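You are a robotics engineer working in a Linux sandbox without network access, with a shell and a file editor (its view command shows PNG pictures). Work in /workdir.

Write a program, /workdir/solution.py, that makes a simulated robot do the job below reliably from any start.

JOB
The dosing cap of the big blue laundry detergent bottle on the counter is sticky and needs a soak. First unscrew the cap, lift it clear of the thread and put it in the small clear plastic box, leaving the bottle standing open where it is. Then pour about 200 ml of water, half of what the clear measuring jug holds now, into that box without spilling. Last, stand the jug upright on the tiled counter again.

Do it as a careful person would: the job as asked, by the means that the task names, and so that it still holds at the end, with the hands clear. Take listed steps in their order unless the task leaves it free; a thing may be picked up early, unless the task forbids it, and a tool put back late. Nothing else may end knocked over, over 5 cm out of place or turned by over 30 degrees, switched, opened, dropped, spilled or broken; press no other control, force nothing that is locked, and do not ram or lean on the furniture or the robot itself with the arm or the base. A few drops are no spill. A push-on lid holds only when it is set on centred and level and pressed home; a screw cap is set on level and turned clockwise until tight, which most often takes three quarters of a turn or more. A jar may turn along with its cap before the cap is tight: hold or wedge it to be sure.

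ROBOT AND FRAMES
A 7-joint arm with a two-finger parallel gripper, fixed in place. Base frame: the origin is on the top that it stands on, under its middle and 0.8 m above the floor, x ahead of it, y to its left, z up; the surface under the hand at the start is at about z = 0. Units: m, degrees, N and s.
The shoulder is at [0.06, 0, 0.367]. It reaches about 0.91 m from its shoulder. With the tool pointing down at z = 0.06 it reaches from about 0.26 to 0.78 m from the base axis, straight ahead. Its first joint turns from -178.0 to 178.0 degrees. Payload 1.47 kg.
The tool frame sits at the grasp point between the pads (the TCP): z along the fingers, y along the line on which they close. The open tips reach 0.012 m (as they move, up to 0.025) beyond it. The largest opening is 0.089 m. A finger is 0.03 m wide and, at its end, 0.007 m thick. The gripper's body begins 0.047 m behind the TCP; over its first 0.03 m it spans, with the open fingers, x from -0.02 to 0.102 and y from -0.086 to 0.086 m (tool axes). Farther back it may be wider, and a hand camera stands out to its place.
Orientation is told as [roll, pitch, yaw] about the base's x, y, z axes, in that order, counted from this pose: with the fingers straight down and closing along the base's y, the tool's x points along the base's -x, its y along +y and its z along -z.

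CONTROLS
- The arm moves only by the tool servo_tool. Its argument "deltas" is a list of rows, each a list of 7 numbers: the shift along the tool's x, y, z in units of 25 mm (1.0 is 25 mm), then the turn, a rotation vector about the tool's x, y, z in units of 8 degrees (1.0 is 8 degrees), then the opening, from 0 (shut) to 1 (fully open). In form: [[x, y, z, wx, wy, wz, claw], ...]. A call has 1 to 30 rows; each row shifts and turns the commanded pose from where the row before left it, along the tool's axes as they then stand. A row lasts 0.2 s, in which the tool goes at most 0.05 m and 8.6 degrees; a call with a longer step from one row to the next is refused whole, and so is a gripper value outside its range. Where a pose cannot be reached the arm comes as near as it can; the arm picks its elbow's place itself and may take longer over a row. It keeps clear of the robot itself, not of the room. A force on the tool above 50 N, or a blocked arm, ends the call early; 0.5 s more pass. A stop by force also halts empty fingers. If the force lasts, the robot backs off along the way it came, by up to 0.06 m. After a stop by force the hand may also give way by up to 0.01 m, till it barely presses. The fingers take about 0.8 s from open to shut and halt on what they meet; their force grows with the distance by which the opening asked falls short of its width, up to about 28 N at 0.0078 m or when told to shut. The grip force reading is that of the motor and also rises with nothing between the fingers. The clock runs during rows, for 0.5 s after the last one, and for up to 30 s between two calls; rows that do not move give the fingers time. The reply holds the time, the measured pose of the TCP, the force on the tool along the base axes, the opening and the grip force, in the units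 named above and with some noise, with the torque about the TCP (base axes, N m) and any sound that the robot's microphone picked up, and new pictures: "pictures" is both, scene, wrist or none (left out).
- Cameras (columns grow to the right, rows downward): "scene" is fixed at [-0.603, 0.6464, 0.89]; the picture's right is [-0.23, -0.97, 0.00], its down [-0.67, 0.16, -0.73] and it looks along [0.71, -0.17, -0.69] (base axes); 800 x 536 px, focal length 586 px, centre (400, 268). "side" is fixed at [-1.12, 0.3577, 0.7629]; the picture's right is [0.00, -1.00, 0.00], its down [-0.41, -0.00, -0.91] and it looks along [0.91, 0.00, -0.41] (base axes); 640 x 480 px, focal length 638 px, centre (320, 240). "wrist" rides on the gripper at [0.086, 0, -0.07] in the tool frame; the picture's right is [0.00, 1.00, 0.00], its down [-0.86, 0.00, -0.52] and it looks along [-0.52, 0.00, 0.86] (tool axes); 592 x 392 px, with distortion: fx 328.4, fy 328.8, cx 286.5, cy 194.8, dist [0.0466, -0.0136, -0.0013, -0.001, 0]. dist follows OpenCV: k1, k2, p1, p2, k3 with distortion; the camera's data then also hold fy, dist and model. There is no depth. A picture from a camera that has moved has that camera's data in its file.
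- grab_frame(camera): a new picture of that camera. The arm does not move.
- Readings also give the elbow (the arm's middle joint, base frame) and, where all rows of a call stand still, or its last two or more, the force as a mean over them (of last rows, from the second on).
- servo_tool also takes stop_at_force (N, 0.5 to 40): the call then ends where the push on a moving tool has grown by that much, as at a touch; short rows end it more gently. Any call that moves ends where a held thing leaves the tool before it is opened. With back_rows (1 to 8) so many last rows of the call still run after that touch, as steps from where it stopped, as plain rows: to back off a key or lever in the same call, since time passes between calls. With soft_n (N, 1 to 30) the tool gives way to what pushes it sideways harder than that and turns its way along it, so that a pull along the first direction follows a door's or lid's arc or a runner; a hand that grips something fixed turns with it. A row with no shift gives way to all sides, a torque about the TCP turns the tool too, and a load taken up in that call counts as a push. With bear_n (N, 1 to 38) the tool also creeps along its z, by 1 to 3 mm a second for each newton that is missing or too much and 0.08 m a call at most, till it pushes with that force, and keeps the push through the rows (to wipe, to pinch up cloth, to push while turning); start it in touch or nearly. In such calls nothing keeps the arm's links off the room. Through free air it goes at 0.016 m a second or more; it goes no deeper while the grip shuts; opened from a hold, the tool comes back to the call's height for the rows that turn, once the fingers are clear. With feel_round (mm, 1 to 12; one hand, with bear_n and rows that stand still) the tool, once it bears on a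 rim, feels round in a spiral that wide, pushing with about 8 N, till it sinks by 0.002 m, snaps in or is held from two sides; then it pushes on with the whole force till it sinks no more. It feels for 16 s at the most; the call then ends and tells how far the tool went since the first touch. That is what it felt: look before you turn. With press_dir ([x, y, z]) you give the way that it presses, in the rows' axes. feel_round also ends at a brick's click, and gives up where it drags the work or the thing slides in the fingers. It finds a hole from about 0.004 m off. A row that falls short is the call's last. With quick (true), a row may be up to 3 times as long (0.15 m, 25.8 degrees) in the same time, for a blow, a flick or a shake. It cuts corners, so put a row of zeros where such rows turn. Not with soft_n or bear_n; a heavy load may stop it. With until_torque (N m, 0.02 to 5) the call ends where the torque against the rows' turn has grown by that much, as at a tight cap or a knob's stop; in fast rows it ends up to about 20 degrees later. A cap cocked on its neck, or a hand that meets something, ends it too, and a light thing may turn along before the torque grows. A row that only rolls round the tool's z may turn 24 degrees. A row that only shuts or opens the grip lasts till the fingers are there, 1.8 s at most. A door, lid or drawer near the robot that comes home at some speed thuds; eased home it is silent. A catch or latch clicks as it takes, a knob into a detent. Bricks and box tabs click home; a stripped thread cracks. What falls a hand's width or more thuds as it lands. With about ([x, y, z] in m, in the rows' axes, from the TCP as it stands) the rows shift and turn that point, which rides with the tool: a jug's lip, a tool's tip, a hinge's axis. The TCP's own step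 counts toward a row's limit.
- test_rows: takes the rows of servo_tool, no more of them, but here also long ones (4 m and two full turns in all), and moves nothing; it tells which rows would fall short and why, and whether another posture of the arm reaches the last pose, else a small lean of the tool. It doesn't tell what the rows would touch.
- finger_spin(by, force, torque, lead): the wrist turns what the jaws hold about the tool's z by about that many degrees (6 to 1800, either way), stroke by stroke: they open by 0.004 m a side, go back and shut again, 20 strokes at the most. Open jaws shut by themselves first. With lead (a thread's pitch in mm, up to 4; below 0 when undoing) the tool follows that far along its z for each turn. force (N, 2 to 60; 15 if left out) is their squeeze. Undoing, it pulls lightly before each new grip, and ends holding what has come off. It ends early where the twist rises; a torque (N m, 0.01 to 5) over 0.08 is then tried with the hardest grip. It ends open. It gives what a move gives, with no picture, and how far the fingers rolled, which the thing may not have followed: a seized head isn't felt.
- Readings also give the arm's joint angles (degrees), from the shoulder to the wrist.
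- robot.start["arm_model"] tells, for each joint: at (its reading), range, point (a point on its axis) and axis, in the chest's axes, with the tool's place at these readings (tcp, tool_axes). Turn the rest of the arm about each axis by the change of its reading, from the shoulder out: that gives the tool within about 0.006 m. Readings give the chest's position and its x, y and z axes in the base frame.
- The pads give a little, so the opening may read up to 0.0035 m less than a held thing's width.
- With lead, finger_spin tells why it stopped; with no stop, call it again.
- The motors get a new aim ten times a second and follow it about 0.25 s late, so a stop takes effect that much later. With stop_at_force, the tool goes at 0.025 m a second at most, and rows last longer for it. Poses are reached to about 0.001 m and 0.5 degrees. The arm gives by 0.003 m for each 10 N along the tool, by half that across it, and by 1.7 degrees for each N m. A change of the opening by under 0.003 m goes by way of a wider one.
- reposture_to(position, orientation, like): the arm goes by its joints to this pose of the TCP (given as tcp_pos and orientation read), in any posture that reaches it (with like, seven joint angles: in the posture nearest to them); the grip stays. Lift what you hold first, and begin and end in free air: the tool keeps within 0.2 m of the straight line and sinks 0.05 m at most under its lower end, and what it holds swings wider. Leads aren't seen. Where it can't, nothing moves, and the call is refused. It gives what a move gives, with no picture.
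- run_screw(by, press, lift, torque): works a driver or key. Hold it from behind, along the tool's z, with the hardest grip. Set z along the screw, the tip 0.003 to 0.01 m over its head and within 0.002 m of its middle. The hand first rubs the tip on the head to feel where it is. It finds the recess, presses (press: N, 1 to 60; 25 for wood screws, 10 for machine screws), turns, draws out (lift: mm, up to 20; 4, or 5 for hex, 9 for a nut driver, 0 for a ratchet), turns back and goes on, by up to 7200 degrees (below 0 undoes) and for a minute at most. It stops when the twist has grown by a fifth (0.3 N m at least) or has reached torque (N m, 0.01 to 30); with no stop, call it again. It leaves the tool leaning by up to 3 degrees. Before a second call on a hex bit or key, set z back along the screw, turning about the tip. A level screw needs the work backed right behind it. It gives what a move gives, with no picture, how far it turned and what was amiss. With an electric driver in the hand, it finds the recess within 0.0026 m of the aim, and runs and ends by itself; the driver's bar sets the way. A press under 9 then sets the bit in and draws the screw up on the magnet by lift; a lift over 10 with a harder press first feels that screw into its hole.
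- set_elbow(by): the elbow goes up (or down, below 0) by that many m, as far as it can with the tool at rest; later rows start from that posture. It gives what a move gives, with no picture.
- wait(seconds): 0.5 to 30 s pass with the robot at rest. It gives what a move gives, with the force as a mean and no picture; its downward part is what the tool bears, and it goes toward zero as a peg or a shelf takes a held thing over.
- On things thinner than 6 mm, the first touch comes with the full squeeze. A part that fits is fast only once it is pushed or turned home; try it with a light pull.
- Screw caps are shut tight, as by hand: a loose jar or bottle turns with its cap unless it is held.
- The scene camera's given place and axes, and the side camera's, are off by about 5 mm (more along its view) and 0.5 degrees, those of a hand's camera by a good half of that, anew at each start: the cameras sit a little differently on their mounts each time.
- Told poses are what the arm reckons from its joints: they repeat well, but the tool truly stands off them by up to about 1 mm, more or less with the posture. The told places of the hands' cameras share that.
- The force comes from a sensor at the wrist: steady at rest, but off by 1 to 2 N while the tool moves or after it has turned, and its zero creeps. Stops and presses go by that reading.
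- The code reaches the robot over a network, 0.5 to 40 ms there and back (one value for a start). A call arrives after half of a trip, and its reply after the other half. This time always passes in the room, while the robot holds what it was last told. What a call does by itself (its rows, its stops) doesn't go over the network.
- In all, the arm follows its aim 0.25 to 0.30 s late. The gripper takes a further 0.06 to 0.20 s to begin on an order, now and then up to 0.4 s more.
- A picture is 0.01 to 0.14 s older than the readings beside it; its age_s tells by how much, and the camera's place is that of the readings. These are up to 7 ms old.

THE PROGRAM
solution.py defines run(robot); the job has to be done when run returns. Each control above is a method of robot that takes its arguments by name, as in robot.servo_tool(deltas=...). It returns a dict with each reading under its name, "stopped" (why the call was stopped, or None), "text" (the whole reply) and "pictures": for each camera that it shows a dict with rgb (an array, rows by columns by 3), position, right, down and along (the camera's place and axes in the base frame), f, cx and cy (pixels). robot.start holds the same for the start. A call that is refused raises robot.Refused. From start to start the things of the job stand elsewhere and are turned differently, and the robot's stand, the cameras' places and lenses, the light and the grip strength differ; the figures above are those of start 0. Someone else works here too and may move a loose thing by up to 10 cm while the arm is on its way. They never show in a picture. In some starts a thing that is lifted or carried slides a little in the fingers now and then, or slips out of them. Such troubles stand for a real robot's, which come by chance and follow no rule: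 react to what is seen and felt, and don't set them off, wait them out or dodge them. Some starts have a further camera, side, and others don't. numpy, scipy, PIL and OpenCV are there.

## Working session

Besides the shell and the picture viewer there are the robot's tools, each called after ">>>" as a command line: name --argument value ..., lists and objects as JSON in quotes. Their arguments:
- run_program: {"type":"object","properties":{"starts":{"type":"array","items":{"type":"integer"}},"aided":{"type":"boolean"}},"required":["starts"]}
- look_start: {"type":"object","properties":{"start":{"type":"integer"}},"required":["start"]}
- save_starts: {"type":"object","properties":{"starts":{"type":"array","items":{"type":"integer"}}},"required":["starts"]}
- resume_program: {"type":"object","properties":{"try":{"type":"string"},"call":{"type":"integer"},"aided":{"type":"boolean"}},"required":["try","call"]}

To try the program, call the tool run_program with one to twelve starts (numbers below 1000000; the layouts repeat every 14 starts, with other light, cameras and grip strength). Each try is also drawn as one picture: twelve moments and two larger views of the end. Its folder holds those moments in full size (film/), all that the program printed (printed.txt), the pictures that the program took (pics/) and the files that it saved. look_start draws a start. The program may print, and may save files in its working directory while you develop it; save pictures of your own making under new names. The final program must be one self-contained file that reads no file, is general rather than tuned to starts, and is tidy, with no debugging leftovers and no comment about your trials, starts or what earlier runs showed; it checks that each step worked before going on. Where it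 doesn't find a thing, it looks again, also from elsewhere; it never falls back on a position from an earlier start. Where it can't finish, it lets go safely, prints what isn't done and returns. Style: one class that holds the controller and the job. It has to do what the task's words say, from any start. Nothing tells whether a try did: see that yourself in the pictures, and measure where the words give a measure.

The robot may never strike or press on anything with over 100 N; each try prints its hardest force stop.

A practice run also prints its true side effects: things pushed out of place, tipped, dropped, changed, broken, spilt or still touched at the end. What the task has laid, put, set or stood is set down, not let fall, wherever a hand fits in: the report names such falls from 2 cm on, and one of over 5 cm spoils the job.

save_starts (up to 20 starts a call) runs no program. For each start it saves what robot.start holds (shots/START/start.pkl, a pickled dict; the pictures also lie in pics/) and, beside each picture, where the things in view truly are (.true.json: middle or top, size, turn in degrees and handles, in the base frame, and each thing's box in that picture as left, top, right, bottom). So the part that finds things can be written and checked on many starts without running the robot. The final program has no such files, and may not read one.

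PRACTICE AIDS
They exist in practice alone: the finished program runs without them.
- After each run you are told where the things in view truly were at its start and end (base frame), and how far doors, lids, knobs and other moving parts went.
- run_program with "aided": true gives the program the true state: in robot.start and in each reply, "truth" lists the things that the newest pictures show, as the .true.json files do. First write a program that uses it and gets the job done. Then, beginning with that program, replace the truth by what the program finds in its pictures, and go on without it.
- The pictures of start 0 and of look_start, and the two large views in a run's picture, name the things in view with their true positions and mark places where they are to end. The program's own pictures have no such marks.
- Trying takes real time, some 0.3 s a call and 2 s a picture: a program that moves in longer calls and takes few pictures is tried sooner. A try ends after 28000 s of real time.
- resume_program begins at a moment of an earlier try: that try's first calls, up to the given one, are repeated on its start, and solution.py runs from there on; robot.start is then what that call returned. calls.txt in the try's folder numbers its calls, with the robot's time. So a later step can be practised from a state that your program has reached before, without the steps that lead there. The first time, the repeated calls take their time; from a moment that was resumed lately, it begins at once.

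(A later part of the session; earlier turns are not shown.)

```bash
cd /workdir && ls && cat build.sh && wc -l src/* && cat src/a_head.py src/b_vision.py
```

```text
build.sh
dev
pics
runs
shots
solution.py
src
start0
cat src/a_head.py src/b_vision.py src/c_class.py src/d_look.py src/e_job.py $1 > solution.py
  199 src/a_head.py
  376 src/b_vision.py
  270 src/c_class.py
   86 src/d_look.py
  401 src/e_job.py
   44 src/z_log.py
 1376 total
"""Unscrew the detergent cap, put it in the clear box and pour half of the jug's water over it."""

import itertools

import cv2
import numpy as np
from scipy import ndimage, optimize
from scipy.spatial.transform import Rotation

# Lengths are in m and angles in degrees. A pose is a 4 x 4 matrix in the base frame; the place
# of a thing that stands on the counter is (x, y, yaw).
DOWN = np.diag([-1.0, 1.0, -1.0, 1.0])
FULL_OPENING = 0.089
TRAVEL_HEIGHT = 0.40
LOOKOUT_HEIGHT = 0.46
CLOSE_HEIGHT = 0.28

CAP_RADIUS = 0.029
CAP_HEIGHT = 0.040
CAP_TOP = 0.287
CAP_EDGE = (0.0273, 0.285)
CAP_GRIP_DEPTH = 0.012
THREAD_PITCH = 0.004

BOX_HALF = (0.055, 0.082)
BOX_RIM = 0.056
BOX_FLOOR = 0.006

# The jug's frame sits under its axis, with x towards the handle and the spout on the other side.
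JUG_HEIGHT = 0.145
JUG_FOOT_RADIUS = 0.050
JUG_RIM_RADIUS = 0.060
JUG_TAPER = (JUG_RIM_RADIUS - JUG_FOOT_RADIUS) / JUG_HEIGHT
JUG_WALL = 0.002
JUG_FLOOR = 0.004
JUG_LIP = np.array([-0.073, 0.0, JUG_HEIGHT])
PINCH_HEIGHT = 0.113
PINCH_OPENING = 0.034
WATER_ML = 400.0
POUR_ML = 200.0
POUR_HEAD = 2.7  # The flow dies down while the water still stands this much tilt over the lip.

# For each thing: the height to look at, and the score from which a sighting counts as sure.
LOOK_AT = {"bottle": 0.2, "box": 0.03, "jug": 0.1, "cap": 0.03}
SURE = {"bottle": 0.85, "box": 0.39, "jug": 0.27, "cap": 0.8}

# An upright block is (x, y, yaw, half length, half width, corner radius, top).
PLATE = (0.005, 0.047, 0.0, 0.137, 0.175, 0.0, 0.102)
COLUMN = (0.06, 0.0, 0.0, 0.064, 0.064, 0.064, 0.45)
POST = (-0.095, 0.175, 0.0, 0.035, 0.035, 0.035, 1.0)
# Balls (x, y, z, radius) that cover the wrist, the gripper's body and its camera, in tool axes.
HAND_BALLS = np.array([
    (0, 0, -0.25, 0.055), (0, 0, -0.19, 0.048), (0, 0, -0.14, 0.048),
    (0, 0.028, -0.085, 0.04), (0, -0.028, -0.085, 0.04), (-0.04, 0, -0.095, 0.025),
    (0.086, 0, -0.072, 0.027), (0.055, 0, -0.115, 0.02),
])
# The outline of a fully open finger as the hand's camera sees it, in tool axes.
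FINGER_OUTLINE = np.array([
    (-0.0143, 0.0444, -0.018), (-0.0143, 0.0444, 0.011), (0.0135, 0.0444, 0.011),
    (0.0142, 0.0465, 0.012), (0.0142, 0.0526, 0.012), (0.0142, 0.0526, -0.0045),
    (0.0142, 0.0537, -0.0055), (0.0142, 0.0537, -0.027),
])


def shift(x=0.0, y=0.0, z=0.0):
    pose = np.tile(np.eye(4), (*np.broadcast(x, y, z).shape, 1, 1))
    pose[..., 0, 3], pose[..., 1, 3], pose[..., 2, 3] = x, y, z
    return pose


def turn(axis, degrees):
    i, j = {"x": (1, 2), "y": (2, 0), "z": (0, 1)}[axis]
    pose = np.tile(np.eye(4), (*np.shape(degrees), 1, 1))
    pose[..., i, i] = pose[..., j, j] = np.cos(np.radians(degrees))
    pose[..., j, i] = np.sin(np.radians(degrees))
    pose[..., i, j] = -pose[..., j, i]
    return pose


def standing(place, z=0.0):
    x, y, yaw = np.transpose(place)
    return shift(x, y, z) @ turn("z", yaw)


def transform(pose, points):
    return np.asarray(points) @ pose[:3, :3].T + pose[:3, 3]


def wrap(degrees):
    return (degrees + 180.0) % 360.0 - 180.0


def bearing(vector):
    return np.degrees(np.arctan2(vector[..., 1], vector[..., 0]))


def gap(a, b):
    """Distance and angle between two poses."""
    angle = Rotation.from_matrix(a[:3, :3].T @ b[:3, :3]).magnitude()
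    return np.linalg.norm(a[:3, 3] - b[:3, 3]), np.degrees(angle)


def apart(a, b):
    """The distance between two places."""
    return np.hypot(a[0] - b[0], a[1] - b[1])


def blend(a, b, share):
    """The pose that lies a share of the straight way from a to b."""
    twist = Rotation.from_matrix(a[:3, :3].T @ b[:3, :3]).as_rotvec()
    pose = a + share * (b - a)
    pose[:3, :3] = a[:3, :3] @ Rotation.from_rotvec(share * twist).as_matrix()
    return pose


def resample(poses, step, spin, ease=False):
    """Poses along a path, without its first one, at most step and spin apart."""
    lengths = [max(d / step, a / spin, 1e-6) for d, a in map(gap, poses[:-1], poses[1:])]
    marks = np.r_[0.0, np.cumsum(lengths)]
    count = int(np.ceil(marks[-1])) + (2 if ease else 0)
    speed = np.ones(count)
    if ease:
        speed = np.minimum(np.minimum(np.arange(1, count + 1), np.arange(count, 0, -1)), 3)
    path = []
    for mark in np.cumsum(speed) / speed.sum() * marks[-1]:
        k = min(np.searchsorted(marks, mark) - 1, len(lengths) - 1)
        path.append(blend(poses[k], poses[k + 1], (mark - marks[k]) / lengths[k]))
    return path


def block_distance(points, block):
    x, y, yaw, half_x, half_y, corner, top = block
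    local = transform(np.linalg.inv(standing((x, y, yaw))), points)
    out = np.abs(local[..., :2]) - (half_x - corner, half_y - corner)
    side = np.linalg.norm(np.maximum(out, 0), axis=-1) + np.minimum(out.max(-1), 0) - corner
    over = local[..., 2] - top
    return np.where((side > 0) & (over > 0), np.hypot(side, over), np.maximum(side, over))


def hull_distance(points, corners):
    """How far points lie outside the convex hull of some corners, seen from above."""
    hull = cv2.convexHull(np.float32(corners))[:, 0].astype(float)
    distance, inside = np.inf, len(hull) > 2
    for a, b in zip(hull, np.roll(hull, -1, 0)):
        edge, offset = b - a, points[..., :2] - a
        along = np.clip(offset @ edge / max(edge @ edge, 1e-9), 0, 1)
        distance = np.minimum(distance, np.linalg.norm(offset - along[..., None] * edge, axis=-1))
        inside = inside & (edge[0] * offset[..., 1] - edge[1] * offset[..., 0] >= 0)
    return np.where(inside, 0.0, distance)


def jug_radius(z):
    return JUG_FOOT_RADIUS + JUG_TAPER * z


def pinch_poses(holds):
    """The tool's poses in the jug's frame for grips on its wall.

    A hold is the bearing and the height of the pads' middle on the jug, the hand's lean along
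    the wall, the pads' give outwards and in roll, and the way that the hand faces (90 or -90).
    """
    around, height, lean, give, roll, facing = np.transpose(holds)
    return (turn("z", around) @ shift(jug_radius(height) - 0.0035 + give, 0, height)
            @ turn("y", np.degrees(JUG_TAPER) + roll) @ turn("z", facing) @ turn("y", lean)
            @ DOWN @ shift(z=-0.01))


def jug_balls(pinch, sag=0.0):
    """Small balls over the held jug's wall, spout and handle, in tool axes."""
    wall = [(jug_radius(z) * np.cos(a), jug_radius(z) * np.sin(a), z, 0.002)
            for z in np.linspace(-sag, JUG_HEIGHT, 3) for a in np.radians(range(0, 360, 30))]
    front = [(-jug_radius(z), 0, z, 0.002) for z in (0.025, 0.05, 0.095, 0.12)]
    handle = [(0.094, 0, z, 0.012) for z in (0.035, 0.08, 0.13)]
    balls = np.array(wall + front + handle + [(*JUG_LIP, 0.002)])
    return np.c_[transform(np.linalg.inv(pinch), balls[:, :3]), balls[:, 3]]


def water_kept(tilt):
    """The ml that stay in the jug when it is tilted towards its spout."""
    z = np.linspace(JUG_FLOOR, JUG_HEIGHT, 300)
    radius = jug_radius(z) - JUG_WALL
    shore = -JUG_LIP[0] - JUG_WALL - (JUG_HEIGHT - z) / np.tan(np.radians(tilt))
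    c = np.clip(shore / radius, -1, 1)
    return 1e6 * np.mean(radius ** 2 * (np.arccos(c) - c * np.sqrt(1 - c * c))) * (z[-1] - z[0])


def tilt_keeping(ml):
    return optimize.brentq(lambda tilt: water_kept(tilt) - ml, 20, 85)


def water_below(level):
    """The ml in the upright jug when it is filled to a height."""
    low, high = jug_radius(JUG_FLOOR) - JUG_WALL, jug_radius(level) - JUG_WALL
    return 1e6 * np.pi * (level - JUG_FLOOR) * (low * low + low * high + high * high) / 3


def water_level(ml):
    return optimize.brentq(lambda level: water_below(level) - ml, 0, JUG_HEIGHT)


def edge_map(image, faintest):
    """An image's slopes, scaled so that weak and strong edges both peak near 1."""
    slope = np.dstack([cv2.Scharr(image, -1, *way) for way in ((1, 0), (0, 1))]) / 32
    peak = cv2.dilate(np.linalg.norm(slope, axis=2), np.ones((5, 5)))
    return slope / (peak + faintest)[..., None]


def make_view(picture, mount=(0.0,) * 6):
    """A picture's camera with the maps that the searches use; mount corrects the camera's pose."""
    pose = np.eye(4)
    pose[:3] = np.transpose([picture[key] for key in ("right", "down", "along", "position")])
    lens = np.array([[picture["f"], 0, picture["cx"] - 0.5],
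                     [0, picture.get("fy", picture["f"]), picture["cy"] - 0.5], [0, 0, 1]])
    rgb = cv2.GaussianBlur(np.float32(picture["rgb"]), (0, 0), 0.8) + 6
    light = np.log(rgb.mean(2))
    tint = cv2.GaussianBlur(np.log(rgb) - light[..., None], (0, 0), 1.0)
    plain = (light > np.median(light)) & (np.ptp(tint, axis=2) < np.median(np.ptp(tint, axis=2)))
    tint -= np.median(tint[plain], 0) if plain.any() else 0
    red, green, blue = tint.transpose(2, 0, 1)
    shade, colour = light - np.percentile(light, 90), np.ptp(tint, axis=2)
    edges, teal = edge_map(np.exp(shade), 0.007), (green + blue) / 2 - red
    pale = np.float32((colour < 0.25) & (shade > -1.0))
    bluish = (blue - red > 0.45) & (blue - green > 0.25) & (green - red > 0.08)
    brownish = (red > green) & (green > blue)
    return {"pose": pose @ small_moves([mount])[0], "lens": lens,
            "dist": np.array(picture.get("dist", [0.0] * 5)),
            "edges": edges, "pale edges": edges * cv2.dilate(pale, None)[..., None],
            "teal": teal, "teal edges": edge_map(teal, 0.006),
            "blue": bluish, "murk": (1 - pale) * ~bluish,
            "vivid": np.float32((colour > 0.3) & ~bluish & ~brownish & (shade > -2))}


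def project(view, points):
    """Pixel columns and rows of points; those out of sight land off the picture."""
    local = transform(np.linalg.inv(view["pose"]), points)
    depth = np.maximum(local[..., 2], 1e-4)
    x, y = np.clip(local[..., 0] / depth, -1.4, 1.4), np.clip(local[..., 1] / depth, -1.4, 1.4)
    k1, k2, p1, p2, k3 = view["dist"]
    r2 = x * x + y * y
    gain = 1 + r2 * (k1 + r2 * (k2 + r2 * k3)) + 2 * (p1 * y + p2 * x)
    (fx, _, cx), (_, fy, cy), _ = view["lens"]
    return np.stack([fx * (x * gain + p2 * r2) + cx, fy * (y * gain + p1 * r2) + cy], -1)


def unproject(view, pixels, z):
    """Where the rays of some pixels meet the level z; far off if they don't."""
    flat = cv2.undistortPoints(np.float64(pixels).reshape(-1, 1, 2), view["lens"], view["dist"])
    rays = np.c_[flat[:, 0], np.ones(len(flat))] @ view["pose"][:3, :3].T
    eye = view["pose"][:3, 3]
    return eye[:2] + rays[:, :2] * (z - eye[2]) / np.minimum(rays[:, 2:], -1e-3)


def sample(image, pixels):
    values = cv2.remap(image, np.float32(pixels).reshape(-1, pixels.shape[-2], 2), None,
                       cv2.INTER_LINEAR)
    return values.reshape(pixels.shape[:-1] + image.shape[2:])


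def dashes(*lines, spacing=0.006):
    """An outline: short dashes, each a pair of points, along some polylines."""
    found = []
    for line in map(np.array, lines):
        marks = np.r_[0, np.cumsum(np.linalg.norm(np.diff(line, axis=0), axis=1))]
        steps = np.linspace(0, marks[-1], max(round(marks[-1] / spacing), 1) + 1)
        points = np.transpose([np.interp(steps, marks, column) for column in line.T])
        found.append(np.stack([points[:-1], points[1:]], 1))
    return np.vstack(found)


def loop(half_x, half_y, corner, z):
    """A level rectangle with round corners, as a closed polyline."""
    angles = np.radians(np.r_[2.5:360:5, 2.5])
    rays = np.c_[np.cos(angles), np.sin(angles)]
    return np.c_[np.sign(rays) * (half_x - corner, half_y - corner) + corner * rays, [z] * len(rays)]


def circle(radius, z):
    return loop(radius, radius, radius, z)


def jug_rim():
    """The outer and the inner edge of the jug's rim with its spout."""
    angles = np.arange(-180, 181, 2)
    ring = np.c_[-np.cos(np.radians(angles)), np.sin(np.radians(angles)), 0 * angles]
    spout = np.interp(abs(angles), (0, 3, 10, 15, 20, 25, 32), (12.3, 11.7, 7.5, 4.5, 2.4, 1, 0))
    return dashes(*[ring * (radius + spout[:, None] / 1000) + (0, 0, JUG_HEIGHT - 0.0005)
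                    for radius in (JUG_RIM_RADIUS, JUG_RIM_RADIUS - 0.0024)], spacing=0.003)


def jug_handle():
    top = [(0.062, 0.135), (0.083, 0.135), (0.092, 0.131), (0.096, 0.122)]
    return np.vstack([
        dashes(*[[(x, y, z) for x, z in top] for y in (-0.0108, 0.0108)],
               [(0.099, -0.008, 0.127), (0.099, 0.008, 0.127)], spacing=0.003),
        dashes(*[[(x, y, 0.122), (x - 0.003, y, 0.03)] for x in (0.091, 0.099) for y in (-0.01, 0.01)],
               spacing=0.012)])


def flanks(view, pose, low, high):
    """The two lines that bound a round thing between two (radius, z) as a camera sees it."""
    eye = transform(np.linalg.inv(pose), view["pose"][:3, 3])
    radius = low[0] + (high[0] - low[0]) * (eye[2] - low[1]) / (high[1] - low[1])
    if np.hypot(*eye[:2]) < 1.3 * radius:
        return []
    spread = np.degrees(np.arccos(radius / np.hypot(*eye[:2])))
    return [transform(turn("z", bearing(eye) + side), [(r, 0, z) for r, z in (low, high)])
            for side in (-spread, spread)]


def crossings(view, ends, layer):
    """The picture's slope across and along some dashes."""
    pixels = project(view, ends)
    along = pixels[..., 1, :] - pixels[..., 0, :]
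    along /= np.linalg.norm(along, axis=-1, keepdims=True) + 1e-9
    edge = sample(view[layer], pixels.mean(-2))
    return edge[..., 0] * along[..., 1] - edge[..., 1] * along[..., 0], (edge * along).sum(-1)


def edge_match(view, outline, poses, layer="pale edges"):
    """How well an outline lies on the picture's edges (0 to 1), for each of some poses."""
    points = outline.reshape(-1, 3) @ poses[:, :3, :3].transpose(0, 2, 1) + poses[:, None, :3, 3]
    across, along = crossings(view, points.reshape(len(poses), -1, 2, 3), layer)
    return np.maximum(np.abs(across) - 2 * np.abs(along), 0).mean(1)


def shore_match(view, poses, levels):
    """How well the water's edge fits, for poses of the jug and water levels on its axis."""
    rays, up, foot = circle(1.0, 0.0), poses[:, 2, :3], JUG_FOOT_RADIUS - JUG_WALL
    slope = up @ rays.T
    z = (up[:, 2:] * levels[:, None] - foot * slope) / (up[:, 2:] + JUG_TAPER * slope)
    shore = foot * rays + z[..., None] * (JUG_TAPER * rays + (0, 0, 1))
    shore = shore @ poses[:, :3, :3].transpose(0, 2, 1) + poses[:, None, :3, 3]
    across, along = crossings(view, np.stack([shore[:, :-1], shore[:, 1:]], 2), "teal edges")
    on_wall = (z[:, 1:] > 2 * JUG_FLOOR) & (z[:, 1:] < 0.8 * JUG_HEIGHT)
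    return (np.maximum(across - np.abs(along), 0) * on_wall).mean(1)


def climb(score, start, steps, spans, rounds=4):
    """The best values near a start and their score, by ever finer grids."""
    best, steps = np.array(start, float), np.array(steps, float)
    for _ in range(rounds):
        grid = best + steps * list(itertools.product(*[sorted(range(-n, n + 1), key=abs)
                                                       for n in spans]))
        scores = np.concatenate([score(grid[k:k + 500]) for k in range(0, len(grid), 500)])
        best, steps, spans = grid[np.argmax(scores)], steps / 2, np.minimum(spans, 2)
    return best, scores.max()


def best_of(sightings):
    return max(sightings, key=lambda sighting: sighting[1], default=(None, 0.0))


def evolve(score, middle, spans):
    """The best values within some spans and their score, where they lie on a narrow ridge."""
    dice = np.random.default_rng(0)
    pool = dice.uniform(-1, 1, (4000, len(middle)))
    pool[:1500, :3] *= 0.2
    scores = np.concatenate([score(middle + part * spans) for part in np.split(pool, 8)])
    for keep in np.geomspace(200, 20, 30).astype(int):
        best = np.argsort(-scores)[:keep]
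        a, b, c = pool[dice.choice(best, (3, 400))]
        tries = np.clip(a + dice.uniform(0.05, 0.7, (400, 1)) * (b - c), -1, 1)
        pool, scores = np.vstack([pool[best], tries]), np.r_[scores[best], score(middle + tries * spans)]
    return middle + pool[np.argmax(scores)] * spans, scores.max()


def small_moves(values):
    """Poses from rows of a shift and a rotation vector."""
    values = np.asarray(values)
    poses = np.tile(np.eye(4), (len(values), 1, 1))
    poses[:, :3, :3] = Rotation.from_rotvec(values[:, 3:], degrees=True).as_matrix()
    poses[:, :3, 3] = values[:, :3]
    return poses


def murk(view, spots, z):
    """The share of dark or coloured pixels where a clear thing would stand."""
    patch = np.array([(x, y, z) for x in np.linspace(-0.035, 0.035, 5)
                      for y in np.linspace(-0.035, 0.035, 5)])
    return sample(view["murk"], project(view, spots[:, None] * (1, 1, 0) + patch)).mean(1)


def search(view, outline, yaws, centre, reach, count=4):
    """Likely places of a clear thing within reach of a centre, from its level outlines."""
    cell, ways, rim = 0.004, 12, 30
    size = 2 * int(reach / cell) + 1
    corner = np.array(centre[:2]) - cell * (size // 2)
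    strength = np.linalg.norm(view["pale edges"], axis=2)
    rows, columns = np.nonzero(strength > 0.35)
    if not len(rows):
        return []
    pixels, strength = np.c_[columns, rows], strength[rows, columns]
    onward = pixels + view["pale edges"][rows, columns, ::-1] * (1, -1)
    votes = {}
    for z in np.unique(outline[:, 0, 2]):
        spots = unproject(view, pixels, z)
        way = np.round(bearing(unproject(view, onward, z) - spots) / 180 * ways).astype(int) % ways
        cells = np.round((spots - corner) / cell + rim).astype(int)
        inside = ((cells >= 0) & (cells < size + 2 * rim)).all(1)
        maps = np.zeros((ways, size + 2 * rim, size + 2 * rim), np.float32)
        np.maximum.at(maps, (way[inside], *cells[inside].T), strength[inside])
        maps = np.maximum(maps, 0.6 * np.maximum(np.roll(maps, 1, 0), np.roll(maps, -1, 0)))
        votes[z] = [np.maximum(m, 0.7 * cv2.dilate(m, None)) for m in maps]
        votes[z] = np.array(votes[z]) - cv2.blur(np.mean(votes[z], 0), (7, 7))
    scores = np.zeros((len(yaws), size, size), np.float32)
    for score, yaw in zip(scores, yaws):
        for (a, b), z in zip(transform(turn("z", yaw), outline), outline[:, 0, 2]):
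            i, j = np.round((a + b)[:2] / 2 / cell + rim).astype(int)
            score += votes[z][round(bearing(b - a) / 180 * ways) % ways][i:i + size, j:j + size]
    spots = np.dstack([corner + cell * np.indices((size, size)).transpose(1, 2, 0),
                       np.full((size, size), np.mean(list(votes)))])
    murky = cv2.blur(sample(view["murk"], project(view, spots)), (19, 19))
    best, places = scores.max(0) * (1 - murky), []
    for _ in range(count):
        i, j = np.unravel_index(np.argmax(best), best.shape)
        places.append(np.array([*(corner + cell * np.array([i, j])), yaws[scores[:, i, j].argmax()]]))
        best[max(i - 5, 0):i + 6, max(j - 5, 0):j + 6] = -np.inf
    return places


def find_box(view, centre, reach):
    """Places of the clear box with how well each fits."""
    outline = dashes(loop(0.0555, 0.083, 0.022, BOX_RIM), loop(0.0445, 0.068, 0.014, BOX_FLOOR))

    def fit(places):
        return edge_match(view, outline, standing(places)) * (1 - murk(view, places, 0.02))

    return [climb(fit, place, (0.001, 0.001, 1.2), (4, 4, 3), 3)
            for place in search(view, outline, np.arange(0, 180, 6), centre, reach)]


def find_jug(view, centre, reach, ml):
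    """Places of the upright jug with how well each fits."""
    level = water_level(ml)
    rounds = [circle(JUG_FOOT_RADIUS, 0.002), circle(jug_radius(level) - JUG_WALL, level)]
    body = dashes(circle(JUG_RIM_RADIUS - 0.0005, JUG_HEIGHT), *rounds)

    def fit(outline):
        return lambda places: edge_match(view, outline, standing(places))

    found = []
    for place in search(view, body, [0], centre, reach):
        sides = flanks(view, standing(place), (JUG_FOOT_RADIUS, 0), (JUG_RIM_RADIUS, JUG_HEIGHT))
        outline = np.vstack([body, dashes(*sides)]) if sides else body
        place, score = climb(fit(outline), place, (0.001, 0.001, 0), (6, 6, 0), 3)
        turned = np.vstack([jug_rim(), jug_handle()])
        found.append((climb(fit(turned), place, (0.0007, 0.0007, 1.5), (1, 1, 120), 2)[0], score))
    return found


def find_mount(view, tool):
    """How the hand's camera sits off its told pose, from the outline of the open fingers."""
    outline = transform(np.linalg.inv(view["pose"]) @ tool,
                        dashes(FINGER_OUTLINE, FINGER_OUTLINE * (1, -1, 1), spacing=0.0015))

    def fit(moves):
        return edge_match(view, outline, view["pose"] @ small_moves(-moves), "edges")

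    rough, _ = climb(fit, np.zeros(6), (0.0006, 0.0006, 0.0014, 0, 0, 0), (12, 12, 7, 0, 0, 0), 1)
    return climb(fit, rough, (0.0003, 0.0003, 0.0006, 0, 0, 0.25), (2, 2, 2, 0, 0, 3), 3)


def largest_blob(mask):
    labels, _ = ndimage.label(cv2.morphologyEx(np.uint8(mask), cv2.MORPH_CLOSE, np.ones((5, 5))))
    largest = 1 + np.argmax(np.bincount(labels.ravel(), minlength=2)[1:])
    return np.uint8(ndimage.binary_fill_holes(labels == largest))


def silhouette(view, parts, pose):
    """The pixels that some convex parts cover."""
    mask = np.zeros(view["blue"].shape, np.uint8)
    for part in parts:
        corners = np.int32(16 * project(view, transform(pose, part)))
        cv2.fillConvexPoly(mask, cv2.convexHull(corners), 1, shift=4)
    return mask


def bottle_parts():
    lower = np.vstack([loop(0.082, 0.045, 0.035, 0), loop(0.081, 0.044, 0.035, 0.12)])
    upper = np.vstack([loop(0.081, 0.044, 0.035, 0.12), loop(0.079, 0.043, 0.035, 0.17),
                       loop(0.068, 0.039, 0.033, 0.205), circle(0.03, 0.24)])
    upper[:, 0] = np.minimum(upper[:, 0], 0.027)
    handle = [(x, y, z) for y in (-0.009, 0.009)
              for x, z in ((0.02, 0.12), (0.075, 0.12), (0.073, 0.2), (0.06, 0.22), (0.02, 0.23))]
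    cap = np.vstack([circle(CAP_RADIUS, 0.24), circle(CAP_RADIUS, CAP_TOP)])
    return [lower[1::3], upper[1::3], handle, cap[1::3]]


def overlap(view, blob, parts):
    """A score for places of a shape: how well it covers a blob, of which a part may be hidden."""
    area = cv2.countNonZero(blob)

    def fit(places):
        masks = (silhouette(view, parts, pose) for pose in standing(places))
        return [cv2.countNonZero(mask & blob) / (0.6 * area + 0.4 * cv2.countNonZero(mask | blob))
                for mask in masks]

    return fit


def find_bottle(view, guess=None):
    """The place of the blue bottle with how well it fits, in a list of one or none."""
    blob = largest_blob(view["blue"])
    if blob.sum() < 600:
        return []
    fit = overlap(view, blob, bottle_parts())
    if guess is None or fit([guess])[0] < 0.8:
        middle = unproject(view, np.mean(np.nonzero(blob), 1)[::-1], 0.17)[0]
        guess = climb(fit, (*middle, 0), (0.02, 0.02, 40), (4, 4, 4), 3)[0]
    place, score = best_of([climb(fit, guess + (0, 0, flip), (0.004, 0.004, 8), (2, 2, 3), 3)
                            for flip in (0, 180)])
    sides = flanks(view, standing(place), (CAP_RADIUS, CAP_TOP - CAP_HEIGHT), CAP_EDGE)
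    outline = dashes(circle(*CAP_EDGE), *sides, spacing=0.003)
    place, _ = climb(lambda tries: edge_match(view, outline, standing(tries), "edges"),
                     place, (0.0006, 0.0006, 0), (12, 12, 0), 3)
    return [(place, score)]


def find_loose_cap(view, bottle):
    """The place of the cap, standing or lying off its bottle, in a list of one or none."""
    hidden = cv2.dilate(silhouette(view, bottle_parts(), standing(bottle)), np.ones((25, 25)))
    blob = largest_blob(ndimage.binary_opening(view["blue"] & (hidden == 0), np.ones((9, 9))))
    if blob.sum() < 150:
        return []
    upright = np.vstack([circle(CAP_RADIUS, 0.003), circle(CAP_EDGE[0], CAP_HEIGHT + 0.003)])[::2]
    lying = transform(shift(-0.023, 0, CAP_RADIUS) @ turn("y", 90), upright)
    middle = unproject(view, np.mean(np.nonzero(blob), 1)[::-1], 0.026)[0]
    return [best_of([climb(overlap(view, blob, [shape]), (*middle, 0), (0.003, 0.003, 20),
                           (2, 2, turns), 3) for shape, turns in ((upright, 0), (lying, 4))])]


def in_mouth(view, jug, points):
    """Which points of the jug are seen through its mouth."""
    mouth = cv2.erode(silhouette(view, [jug_rim()[:, 0]], jug), np.ones((15, 15)))
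    return sample(mouth, project(view, transform(jug, points))) > 0


def find_held_jug(view, tool, hold):
    """The hold on the jug as it is now, and how well that fits."""
    hold = np.r_[hold[:3], 0, 0, np.copysign(90, hold[5])]
    spans = np.array([12, 0.014, 9, 0.0025, 2, 2, 0.027])
    jug = tool @ np.linalg.inv(pinch_poses(hold))
    foot = dashes(circle(JUG_FOOT_RADIUS, 0.002), spacing=0.003)
    foot = foot[~in_mouth(view, jug, foot[:, 0])]  # Under water it isn't where it seems to be.
    sides = flanks(view, jug, (JUG_FOOT_RADIUS, 0), (JUG_RIM_RADIUS, JUG_HEIGHT))
    outline = np.vstack([jug_rim(), foot] + [dashes(side) for side in sides])
    seen = sample(np.ones_like(view["teal"]), project(view, transform(jug, outline[:, 0]))) > 0

    def fit(tries):
        poses = tool @ np.linalg.inv(pinch_poses(tries[:, :6]))
        return (edge_match(view, outline[seen], poses) + 0.3 * shore_match(view, poses, tries[:, 6])
                - 0.03 * np.abs((tries[:, :3] - hold[:3]) / spans[:3]).sum(1))

    best, score = evolve(fit, np.r_[hold, 0.033], spans)
    return best[:6], score


def find_water(view, place):
    """The ml in the standing jug, from the teal edge of its water, and how distinct that is."""
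    level = water_level(POUR_ML)
    rays = circle(1.0, 0.0)
    rays = rays[in_mouth(view, standing(place), circle(jug_radius(level), level))]
    if len(rays) < 30:
        return 0.0, 0.0

    def fit(centres):
        radii = jug_radius(centres[:, 2, None, None]) - JUG_WALL
        inner, outer = (sample(view["teal"], project(view, centres[:, None] + (radii + d) * rays))
                        for d in (-0.001, 0.001))
        return (inner - outer).mean(1)

    surface, score = evolve(fit, (*place[:2], 0.04), (0.004, 0.004, 0.028))
    return water_below(surface[2]), score
```

```bash
cd /workdir && cat src/c_class.py src/d_look.py
```

```text
class CapSoaker:
    """The arm's controller and the job."""

    def __init__(self, robot):
        self.robot = robot
        self.reading = robot.start
        self.aim = self.tool
        self.claw = float(np.clip(robot.start["opening"] / FULL_OPENING, 0, 1))
        model, chest = robot.start["arm_model"], np.array(robot.start["chest position"])
        self.model_joints = np.array(model["at"])
        self.model_points = np.array(model["point"]) + chest
        self.model_axes = np.array(model["axis"]) / np.linalg.norm(model["axis"], axis=1)[:, None]
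        self.model_tool = shift(*(model["tcp"] + chest))
        self.model_tool[:3, :3] = Rotation.from_matrix(np.array(model["tool_axes"]).T).as_matrix()
        self.limits = np.array(model["range"])
        self.shoulder = self.model_points[1]
        self.cameras = [camera for camera in robot.start["pictures"] if camera != "wrist"]
        self.mounts = []
        self.places = {}
        self.free_end = None
        self.water = WATER_ML
        self.held = None
        self.hold = None
        self.trail = []
        self.undone = ["unscrew the cap", "put the cap in the box", "pour the water",
                       "stand the jug on the counter"]

    # ---- Readings and moves ----

    @property
    def tool(self):
        pose = shift(*self.reading["tcp_pos"])
        angles = self.reading["orientation"]
        pose[:3, :3] = Rotation.from_euler("xyz", angles, degrees=True).as_matrix()
        return pose @ DOWN

    @property
    def joints(self):
        return np.array(self.reading["joint angles"])

    def rows(self, start, poses):
        rows = []
        for before, after in zip([start, *poses], poses):
            step = np.linalg.inv(before) @ after
            twist = Rotation.from_matrix(step[:3, :3]).as_rotvec(degrees=True)
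            rows.append([*map(float, step[:3, 3] / 0.025), *map(float, twist / 8), self.claw])
        return rows

    def note(self, reading):
        """Take in a reply, and notice if what the hand held is gone."""
        self.reading = reading
        if reading["opening"] < 0.002 or "left the tool" in (reading["stopped"] or ""):
            self.held = None

    def follow(self, poses, step=0.04, spin=8.0, **options):
        """Send the tool through some poses; tells whether it got to the last one."""
        path, retries = resample([self.aim, *poses], step, spin, ease=not options), 2
        while path:
            part = path[:30]
            self.note(self.robot.servo_tool(deltas=self.rows(self.aim, part), **options))
            stopped = self.reading["stopped"] or ""
            misses = np.array([gap(self.tool, pose) for pose in part]) / (0.002, 1.2)
            arrived = not stopped and misses[-1].max() < 5
            astray = arrived and retries and self.claw > 0 and misses[-1].max() > 1
            done = len(part) if arrived and not astray else np.argmin(misses.sum(1))
            self.aim = part[-1] if done == len(part) else self.tool
            self.trail, path = self.trail + path[:done], path[done:]
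            if retries and "robot's body" in stopped:
                self.note(self.robot.set_elbow(by=-0.01))
            elif not arrived:
                return False
            if done < len(part):
                path, retries = resample([self.aim, *path], step, spin), retries - 1
        return True

    def move(self, poses, step=0.04, spin=8.0):
        held = self.held
        if not self.follow(poses, step, spin):
            raise RuntimeError(f"a move ended early ({self.reading['stopped'] or 'out of reach'})")
        self.expect(held)

    def expect(self, held):
        if self.held != held:
            raise RuntimeError(f"the {held} slipped out of the hand")

    def grip(self, width):
        self.claw = float(np.clip(width / FULL_OPENING, 0, 1))
        self.held, self.trail = None, [self.aim]
        self.note(self.robot.servo_tool(deltas=[[0, 0, 0, 0, 0, 0, self.claw]]))
        return self.reading["opening"]

    def load(self, seconds=0.6):
        """The downward force on the resting tool."""
        held = self.held
        self.note(self.robot.wait(seconds=seconds))
        self.expect(held)
        return -self.reading.get("mean force", self.reading["wrist_force"])[2]

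    def reposture(self, joints):
        """Go by the joints to another posture, drawing the elbow in where it passes the post."""
        stops = [self.joints, joints]
        if self.elbow_room(np.linspace(*stops, 20)).min() < 0.02:
            tuck = np.array([0, 1, 0, -1, 0, 0, 0])
            stops[1:1] = [stop + tuck * (np.clip(stop[1], -25, 10) - stop[1]) for stop in stops]
        for start, end in zip(stops, stops[1:]):
            count = int(np.abs(end - start)[:4].max() // 50) + 1
            if np.abs(end - start).max() > 1:
                for leg in np.linspace(start, end, 8 * count + 1)[1:].reshape(count, 8, 7):
                    self.go_by_joints(leg)

    def go_by_joints(self, leg):
        """Next to the post this takes rows instead, since those keep the arm clear of it."""
        held, poses = self.held, list(self.forward(leg)[0])
        if self.elbow_room(leg).min() < 0.02:
            return self.move(poses)
        angles = Rotation.from_matrix((poses[-1] @ DOWN)[:3, :3]).as_euler("xyz", degrees=True)
        try:
            self.note(self.robot.reposture_to(position=poses[-1][:3, 3].tolist(),
                                              orientation=angles.tolist(), like=leg[-1].tolist()))
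        except self.robot.Refused:
            return self.move(poses)
        self.aim = self.tool
        self.trail.append(self.aim)
        self.expect(held)
        if self.reading["stopped"]:
            raise RuntimeError(f"a move ended early ({self.reading['stopped']})")

    def overhead(self, pose):
        """A pose at travel height above this one, or as near to that as the arm reaches."""
        high = shift(z=max(TRAVEL_HEIGHT - pose[2, 3], 0)) @ pose
        inward = self.shoulder[:2] - pose[:2, 3]
        options = np.array([shift(*(inward * d / np.linalg.norm(inward))) @ high
                            for d in sorted(np.arange(-6, 14) * 0.015, key=abs)])
        joints, solved = self.inverse(options)
        best = np.argmax(solved & (self.strain(joints) < 1))
        return options[best], joints[best]

    def rise(self):
        if self.tool[2, 3] < TRAVEL_HEIGHT - 0.01:
            self.move([self.overhead(self.tool)[0]])

    def travel(self, pose):
        """Bring the hand to a pose: straight if that way is free, else from above."""
        way = np.array(resample([self.tool, pose], 0.03, 8))
        joints, solved = self.sweep(way[None], self.joints[None])
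        same_posture = np.abs(joints[0, -1] - self.inverse(pose[None])[0][0]).max() < 20
        room = self.elbow_room(joints[0])
        free = (self.clearance(self.arm_balls(joints[0]), self.blocks()).min() > 0.015
                and room.min() > min(0.02, room[0], room[-1]) - 0.01)
        if not (solved.all() and same_posture and free and abs(self.joints[2]) < 25
                and self.strain(joints[0]).max() < 1 and gap(self.tool, pose)[0] < 0.25):
            self.rise()
            self.reposture(self.overhead(pose)[1])
        self.move([pose])

    # ---- The arm's kinematics and its room to move ----

    def forward(self, joints):
        """Tool poses, joint points and joint axes for rows of joint angles."""
        angles = np.radians(joints - self.model_joints)[:, :, None, None]
        rotation, offset = np.tile(np.eye(3), (len(joints), 1, 1)), 0.0
        points, axes = [], []
        for k, (point, axis) in enumerate(zip(self.model_points, self.model_axes)):
            points.append(rotation @ point + offset)
            axes.append(rotation @ axis)
            skew = np.cross(np.eye(3), axis)
            rotation = rotation @ (np.eye(3) + np.sin(angles[:, k]) * skew
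                                   + (1 - np.cos(angles[:, k])) * (skew @ skew))
            offset = points[-1] - rotation @ point
        moved = np.tile(np.eye(4), (len(joints), 1, 1))
        moved[:, :3, :3], moved[:, :3, 3] = rotation, offset
        return moved @ self.model_tool, np.stack(points, 1), np.stack(axes, 1)

    def inverse(self, poses, seeds=None):
        """Elbow-up joint angles for tool poses, and which of them reach their pose."""
        rounds = 8
        if seeds is None:
            rounds = 30
            seeds = np.tile([0.0, 0.0, 0.0, 105.0, 0.0, 75.0, 0.0], (len(poses), 1))
            seeds[:, 0] = bearing(poses[:, :3, 3] - 0.25 * poses[:, :3, 2] - self.shoulder)
            seeds[:, 6] = wrap(seeds[:, 0] - 90 - bearing(poses[:, :3, 1]))
        joints = seeds.astype(float)
        joints[:, 2] = 0.0
        free = [0, 1, 3, 4, 5, 6]
        todo = np.arange(len(poses))
        for _ in range(rounds):
            tool, points, axes = self.forward(joints[todo])
            twist = Rotation.from_matrix(poses[todo, :3, :3] @ tool[:, :3, :3].transpose(0, 2, 1))
            error = np.hstack([poses[todo, :3, 3] - tool[:, :3, 3], 0.3 * twist.as_rotvec()])
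            slope = np.concatenate([np.cross(axes, tool[:, None, :3, 3] - points), 0.3 * axes], 2)
            off = np.linalg.norm(error, axis=1) > 5e-4
            todo, error, slope = todo[off], error[off], slope[off][:, free]
            if not len(todo):
                break
            normal = slope @ slope.transpose(0, 2, 1) + 1e-4 * np.eye(6)
            step = np.degrees(np.linalg.solve(normal, slope @ error[..., None])[..., 0])
            step /= np.maximum(np.abs(step).max(1, keepdims=True) / 20, 1)
            joints[np.ix_(todo, free)] += step
        return joints, ~np.isin(np.arange(len(poses)), todo)

    def sweep(self, paths, seeds=None):
        """Joint angles along equally long paths of tool poses, and where they reach."""
        steps = []
        for k in range(paths.shape[1]):
            steps.append(self.inverse(paths[:, k], seeds))
            seeds = steps[-1][0]
        return np.stack([s[0] for s in steps], 1), np.stack([s[1] for s in steps], 1)

    def strain(self, joints):
        """0 for an easy posture; 1 near a joint's end, stretched out or leaning far back."""
        low, high = self.limits[:, 0] + 10, self.limits[:, 1] - 10
        low[1], low[3], high[3] = -56, 40, self.limits[3, 1] - 3
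        return np.maximum(1 - np.minimum(joints - low, high - joints) / 40, 0).max(-1)

    def arm_balls(self, joints, opening=FULL_OPENING, held=None):
        """Centres and radii of balls that cover the forearm, the hand and what it holds."""
        tool, points, axes = self.forward(joints.reshape(-1, 7))
        fingers = [(0, side * (opening / 2 + out), z, radius) for side in (-1, 1)
                   for out, z, radius in ((0.022, -0.045, 0.022), (0.0, 0.005, 0.016))]
        balls = np.vstack([HAND_BALLS, fingers] + ([] if held is None else [held]))
        hand = balls[:, :3] @ tool[:, :3, :3].transpose(0, 2, 1) + tool[:, None, :3, 3]
        forearm = np.stack([points[:, 5] - back * axes[:, 4] + side * axes[:, 5]
                            for back in (0, 0.09, 0.18) for side in (-0.04, 0.04)], 1)
        centres = np.concatenate([hand, forearm], 1)
        return centres.reshape(*joints.shape[:-1], -1, 3), np.r_[balls[:, 3], [0.055] * 6]

    def elbow_room(self, joints):
        """The gap between the stand's post and the arm round its elbow."""
        _, points, axes = self.forward(joints.reshape(-1, 7))
        upper, elbow, wrist, across = points[:, 2], points[:, 3], points[:, 4], axes[:, 3]
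        spots = np.array([0.3 * self.shoulder + 0.7 * upper, upper, elbow + 0.04 * across,
                          elbow - 0.07 * across, 0.7 * elbow + 0.3 * wrist - 0.06 * across])
        return (block_distance(spots, POST).min(0) - 0.055).reshape(joints.shape[:-1])

    def blocks(self, *left_out):
        """The stand and the things of the job as upright blocks."""
        shapes = {
            "bottle": [(0, 0.083, 0.046, 0.03, 0.225), (0, 0.032, 0.032, 0.032, CAP_TOP)],
            "box": [(0, *BOX_HALF, 0.02, BOX_RIM + 0.002)],
            "jug": [(0, 0.06, 0.06, 0.06, JUG_HEIGHT), (0.014, 0.087, 0.012, 0.01, JUG_HEIGHT)],
            "cap": [],
        }
        blocks = [PLATE, COLUMN, POST]
        for name, place in self.places.items():
            for ahead, *size in [] if name in left_out else shapes[name]:
                blocks.append((*transform(standing(place), (ahead, 0, 0))[:2], place[2], *size))
        return blocks

    @staticmethod
    def clearance(balls, blocks):
        centres, radii = balls
        distances = [centres[..., 2]] + [block_distance(centres, block) for block in blocks]
        return (np.min(distances, 0) - radii).min(-1)

    def straying(self, balls):
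        """How far the arm reaches past the work area, where taps, bottles and walls may be."""
        centres, radii = balls
        corners = [self.shoulder[:2]] + [place[:2] for place in self.places.values()]
        leeway = np.interp(centres[..., 2] - radii, (0.2, 0.3, 0.45), (0.19, 0.24, 0.30))
        return (hull_distance(centres, corners) + radii - leeway).max(-1)

    def posture_cost(self, joints, solved, blocks, margin, opening=FULL_OPENING, held=None):
        """Low for easy postures with room around them; infinite for those that won't do."""
        balls = self.arm_balls(joints, opening, held)
        strain, room, stray = self.strain(joints), self.clearance(balls, blocks), self.straying(balls)
        cost = (2 * strain ** 2 + 2 * np.clip(1 - (room - margin) / 0.02, 0, 1) ** 2
                + 2 * np.maximum(1 + stray / 0.05, 0) ** 2
                + 2 * np.clip(0.7 - self.elbow_room(joints) / 0.05, 0, 1.5) ** 2)
        return np.where(solved & (strain < 1) & (room > margin) & (stray < 0.04), cost, np.inf)


    # ---- Looking ----

    def look(self, camera="wrist"):
        picture = self.robot.grab_frame(camera=camera)["pictures"][camera]
        if camera != "wrist":
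            return make_view(picture)
        if len(self.mounts) < 3 and self.reading["opening"] > FULL_OPENING - 0.0006:
            mount, score = find_mount(make_view(picture), self.tool)
            self.mounts += [mount] * int(score > 0.35)
        return make_view(picture, np.median(self.mounts or [np.zeros(6)], 0))

    def sightings(self, name, view, centre=(0, 0), reach=0.95):
        """The places where a thing may stand in a picture, each with a score."""
        if name == "bottle":
            return find_bottle(view, self.places.get("bottle"))
        if name == "cap":
            return find_loose_cap(view, self.places["bottle"])
        if name == "box":
            return find_box(view, centre, reach)
        return find_jug(view, centre, reach, self.water)

    def survey(self, name):
        """Sightings of a thing by the fixed cameras."""
        return [found for camera in self.cameras
                for found in self.sightings(name, self.look(camera))]

    def go_and_look(self, target, height, swing=0):
        """Point the hand's camera at a target from about a height, if the arm can, and look."""
        outward = bearing(np.asarray(target) - self.shoulder)
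        poses, costs = [], []
        for side, lean, up in itertools.product(range(-120, 121, 20), range(-20, 71, 10), (0, 0.1)):
            pose = turn("z", outward + 180 + side) @ turn("y", lean) @ DOWN
            eye, sight = transform(pose, [(0.086, 0, -0.07), (-0.39, 0, 0.92)])
            distance = (target[2] - height - up - eye[2]) / sight[2]
            poses.append(shift(*(target - eye - distance * sight)) @ pose)
            costs.append(((side - swing) / 90) ** 2 + ((lean - 20) / 25) ** 2 + 20 * up)
        joints, solved = self.inverse(np.array(poses))
        costs = costs + self.posture_cost(joints, solved, self.blocks(), 0.03)
        if np.isfinite(costs.min()):
            self.travel(poses[np.argmin(costs)])
        return self.look()

    def locate(self, name, height=LOOKOUT_HEIGHT):
        """Follow up the likeliest places of a thing until the hand's camera is sure of it."""
        leads = [(place, 1.0 if other == name else 0.85 * SURE[name])
                 for other, place in self.places.items()]
        visited = []
        for swing in (0, 0, 60, -60, 0, 100, -100, 30):
            if visited or name not in self.places:
                leads += self.survey(name)
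            target, _ = best_of([(place, min(score, 2 * SURE[name])
                                  * 0.6 ** sum(apart(place, v) < 0.08 for v in visited))
                                 for place, score in leads] + [(self.tool[:3, 3], 0.0)])
            view = self.go_and_look((*target[:2], LOOK_AT[name]),
                                    LOOKOUT_HEIGHT if visited else height, swing)
            place, score = best_of(self.sightings(name, view, target, 0.35))
            visited.append(target)
            if place is None:
                continue
            expected = name in self.places and apart(place, self.places[name]) < 0.03
            if score > SURE[name] * (0.8 if expected else 1.0):
                self.places[name] = place
                return view
            leads.append((place, score))
        raise RuntimeError(f"the {name} was not found")

    def still_there(self, name, view, leeway=0.012):
        """Whether a picture shows a thing where it was; if so, its place is made more exact."""
        before = self.places[name]
        place, score = best_of(self.sightings(name, view, before, 0.11))
        if score < 0.6 * SURE[name] or apart(place, before) > leeway:
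            return False
        self.places[name] = place
        return True

    def find_things(self):
        for name in ("bottle", "box", "jug"):
            place, score = best_of(self.survey(name))
            if score > 0.9 * SURE[name]:
                self.places[name] = place
        self.rise()
        self.grip(FULL_OPENING)
        for name in ("box", "bottle", "jug"):
            self.locate(name)
```

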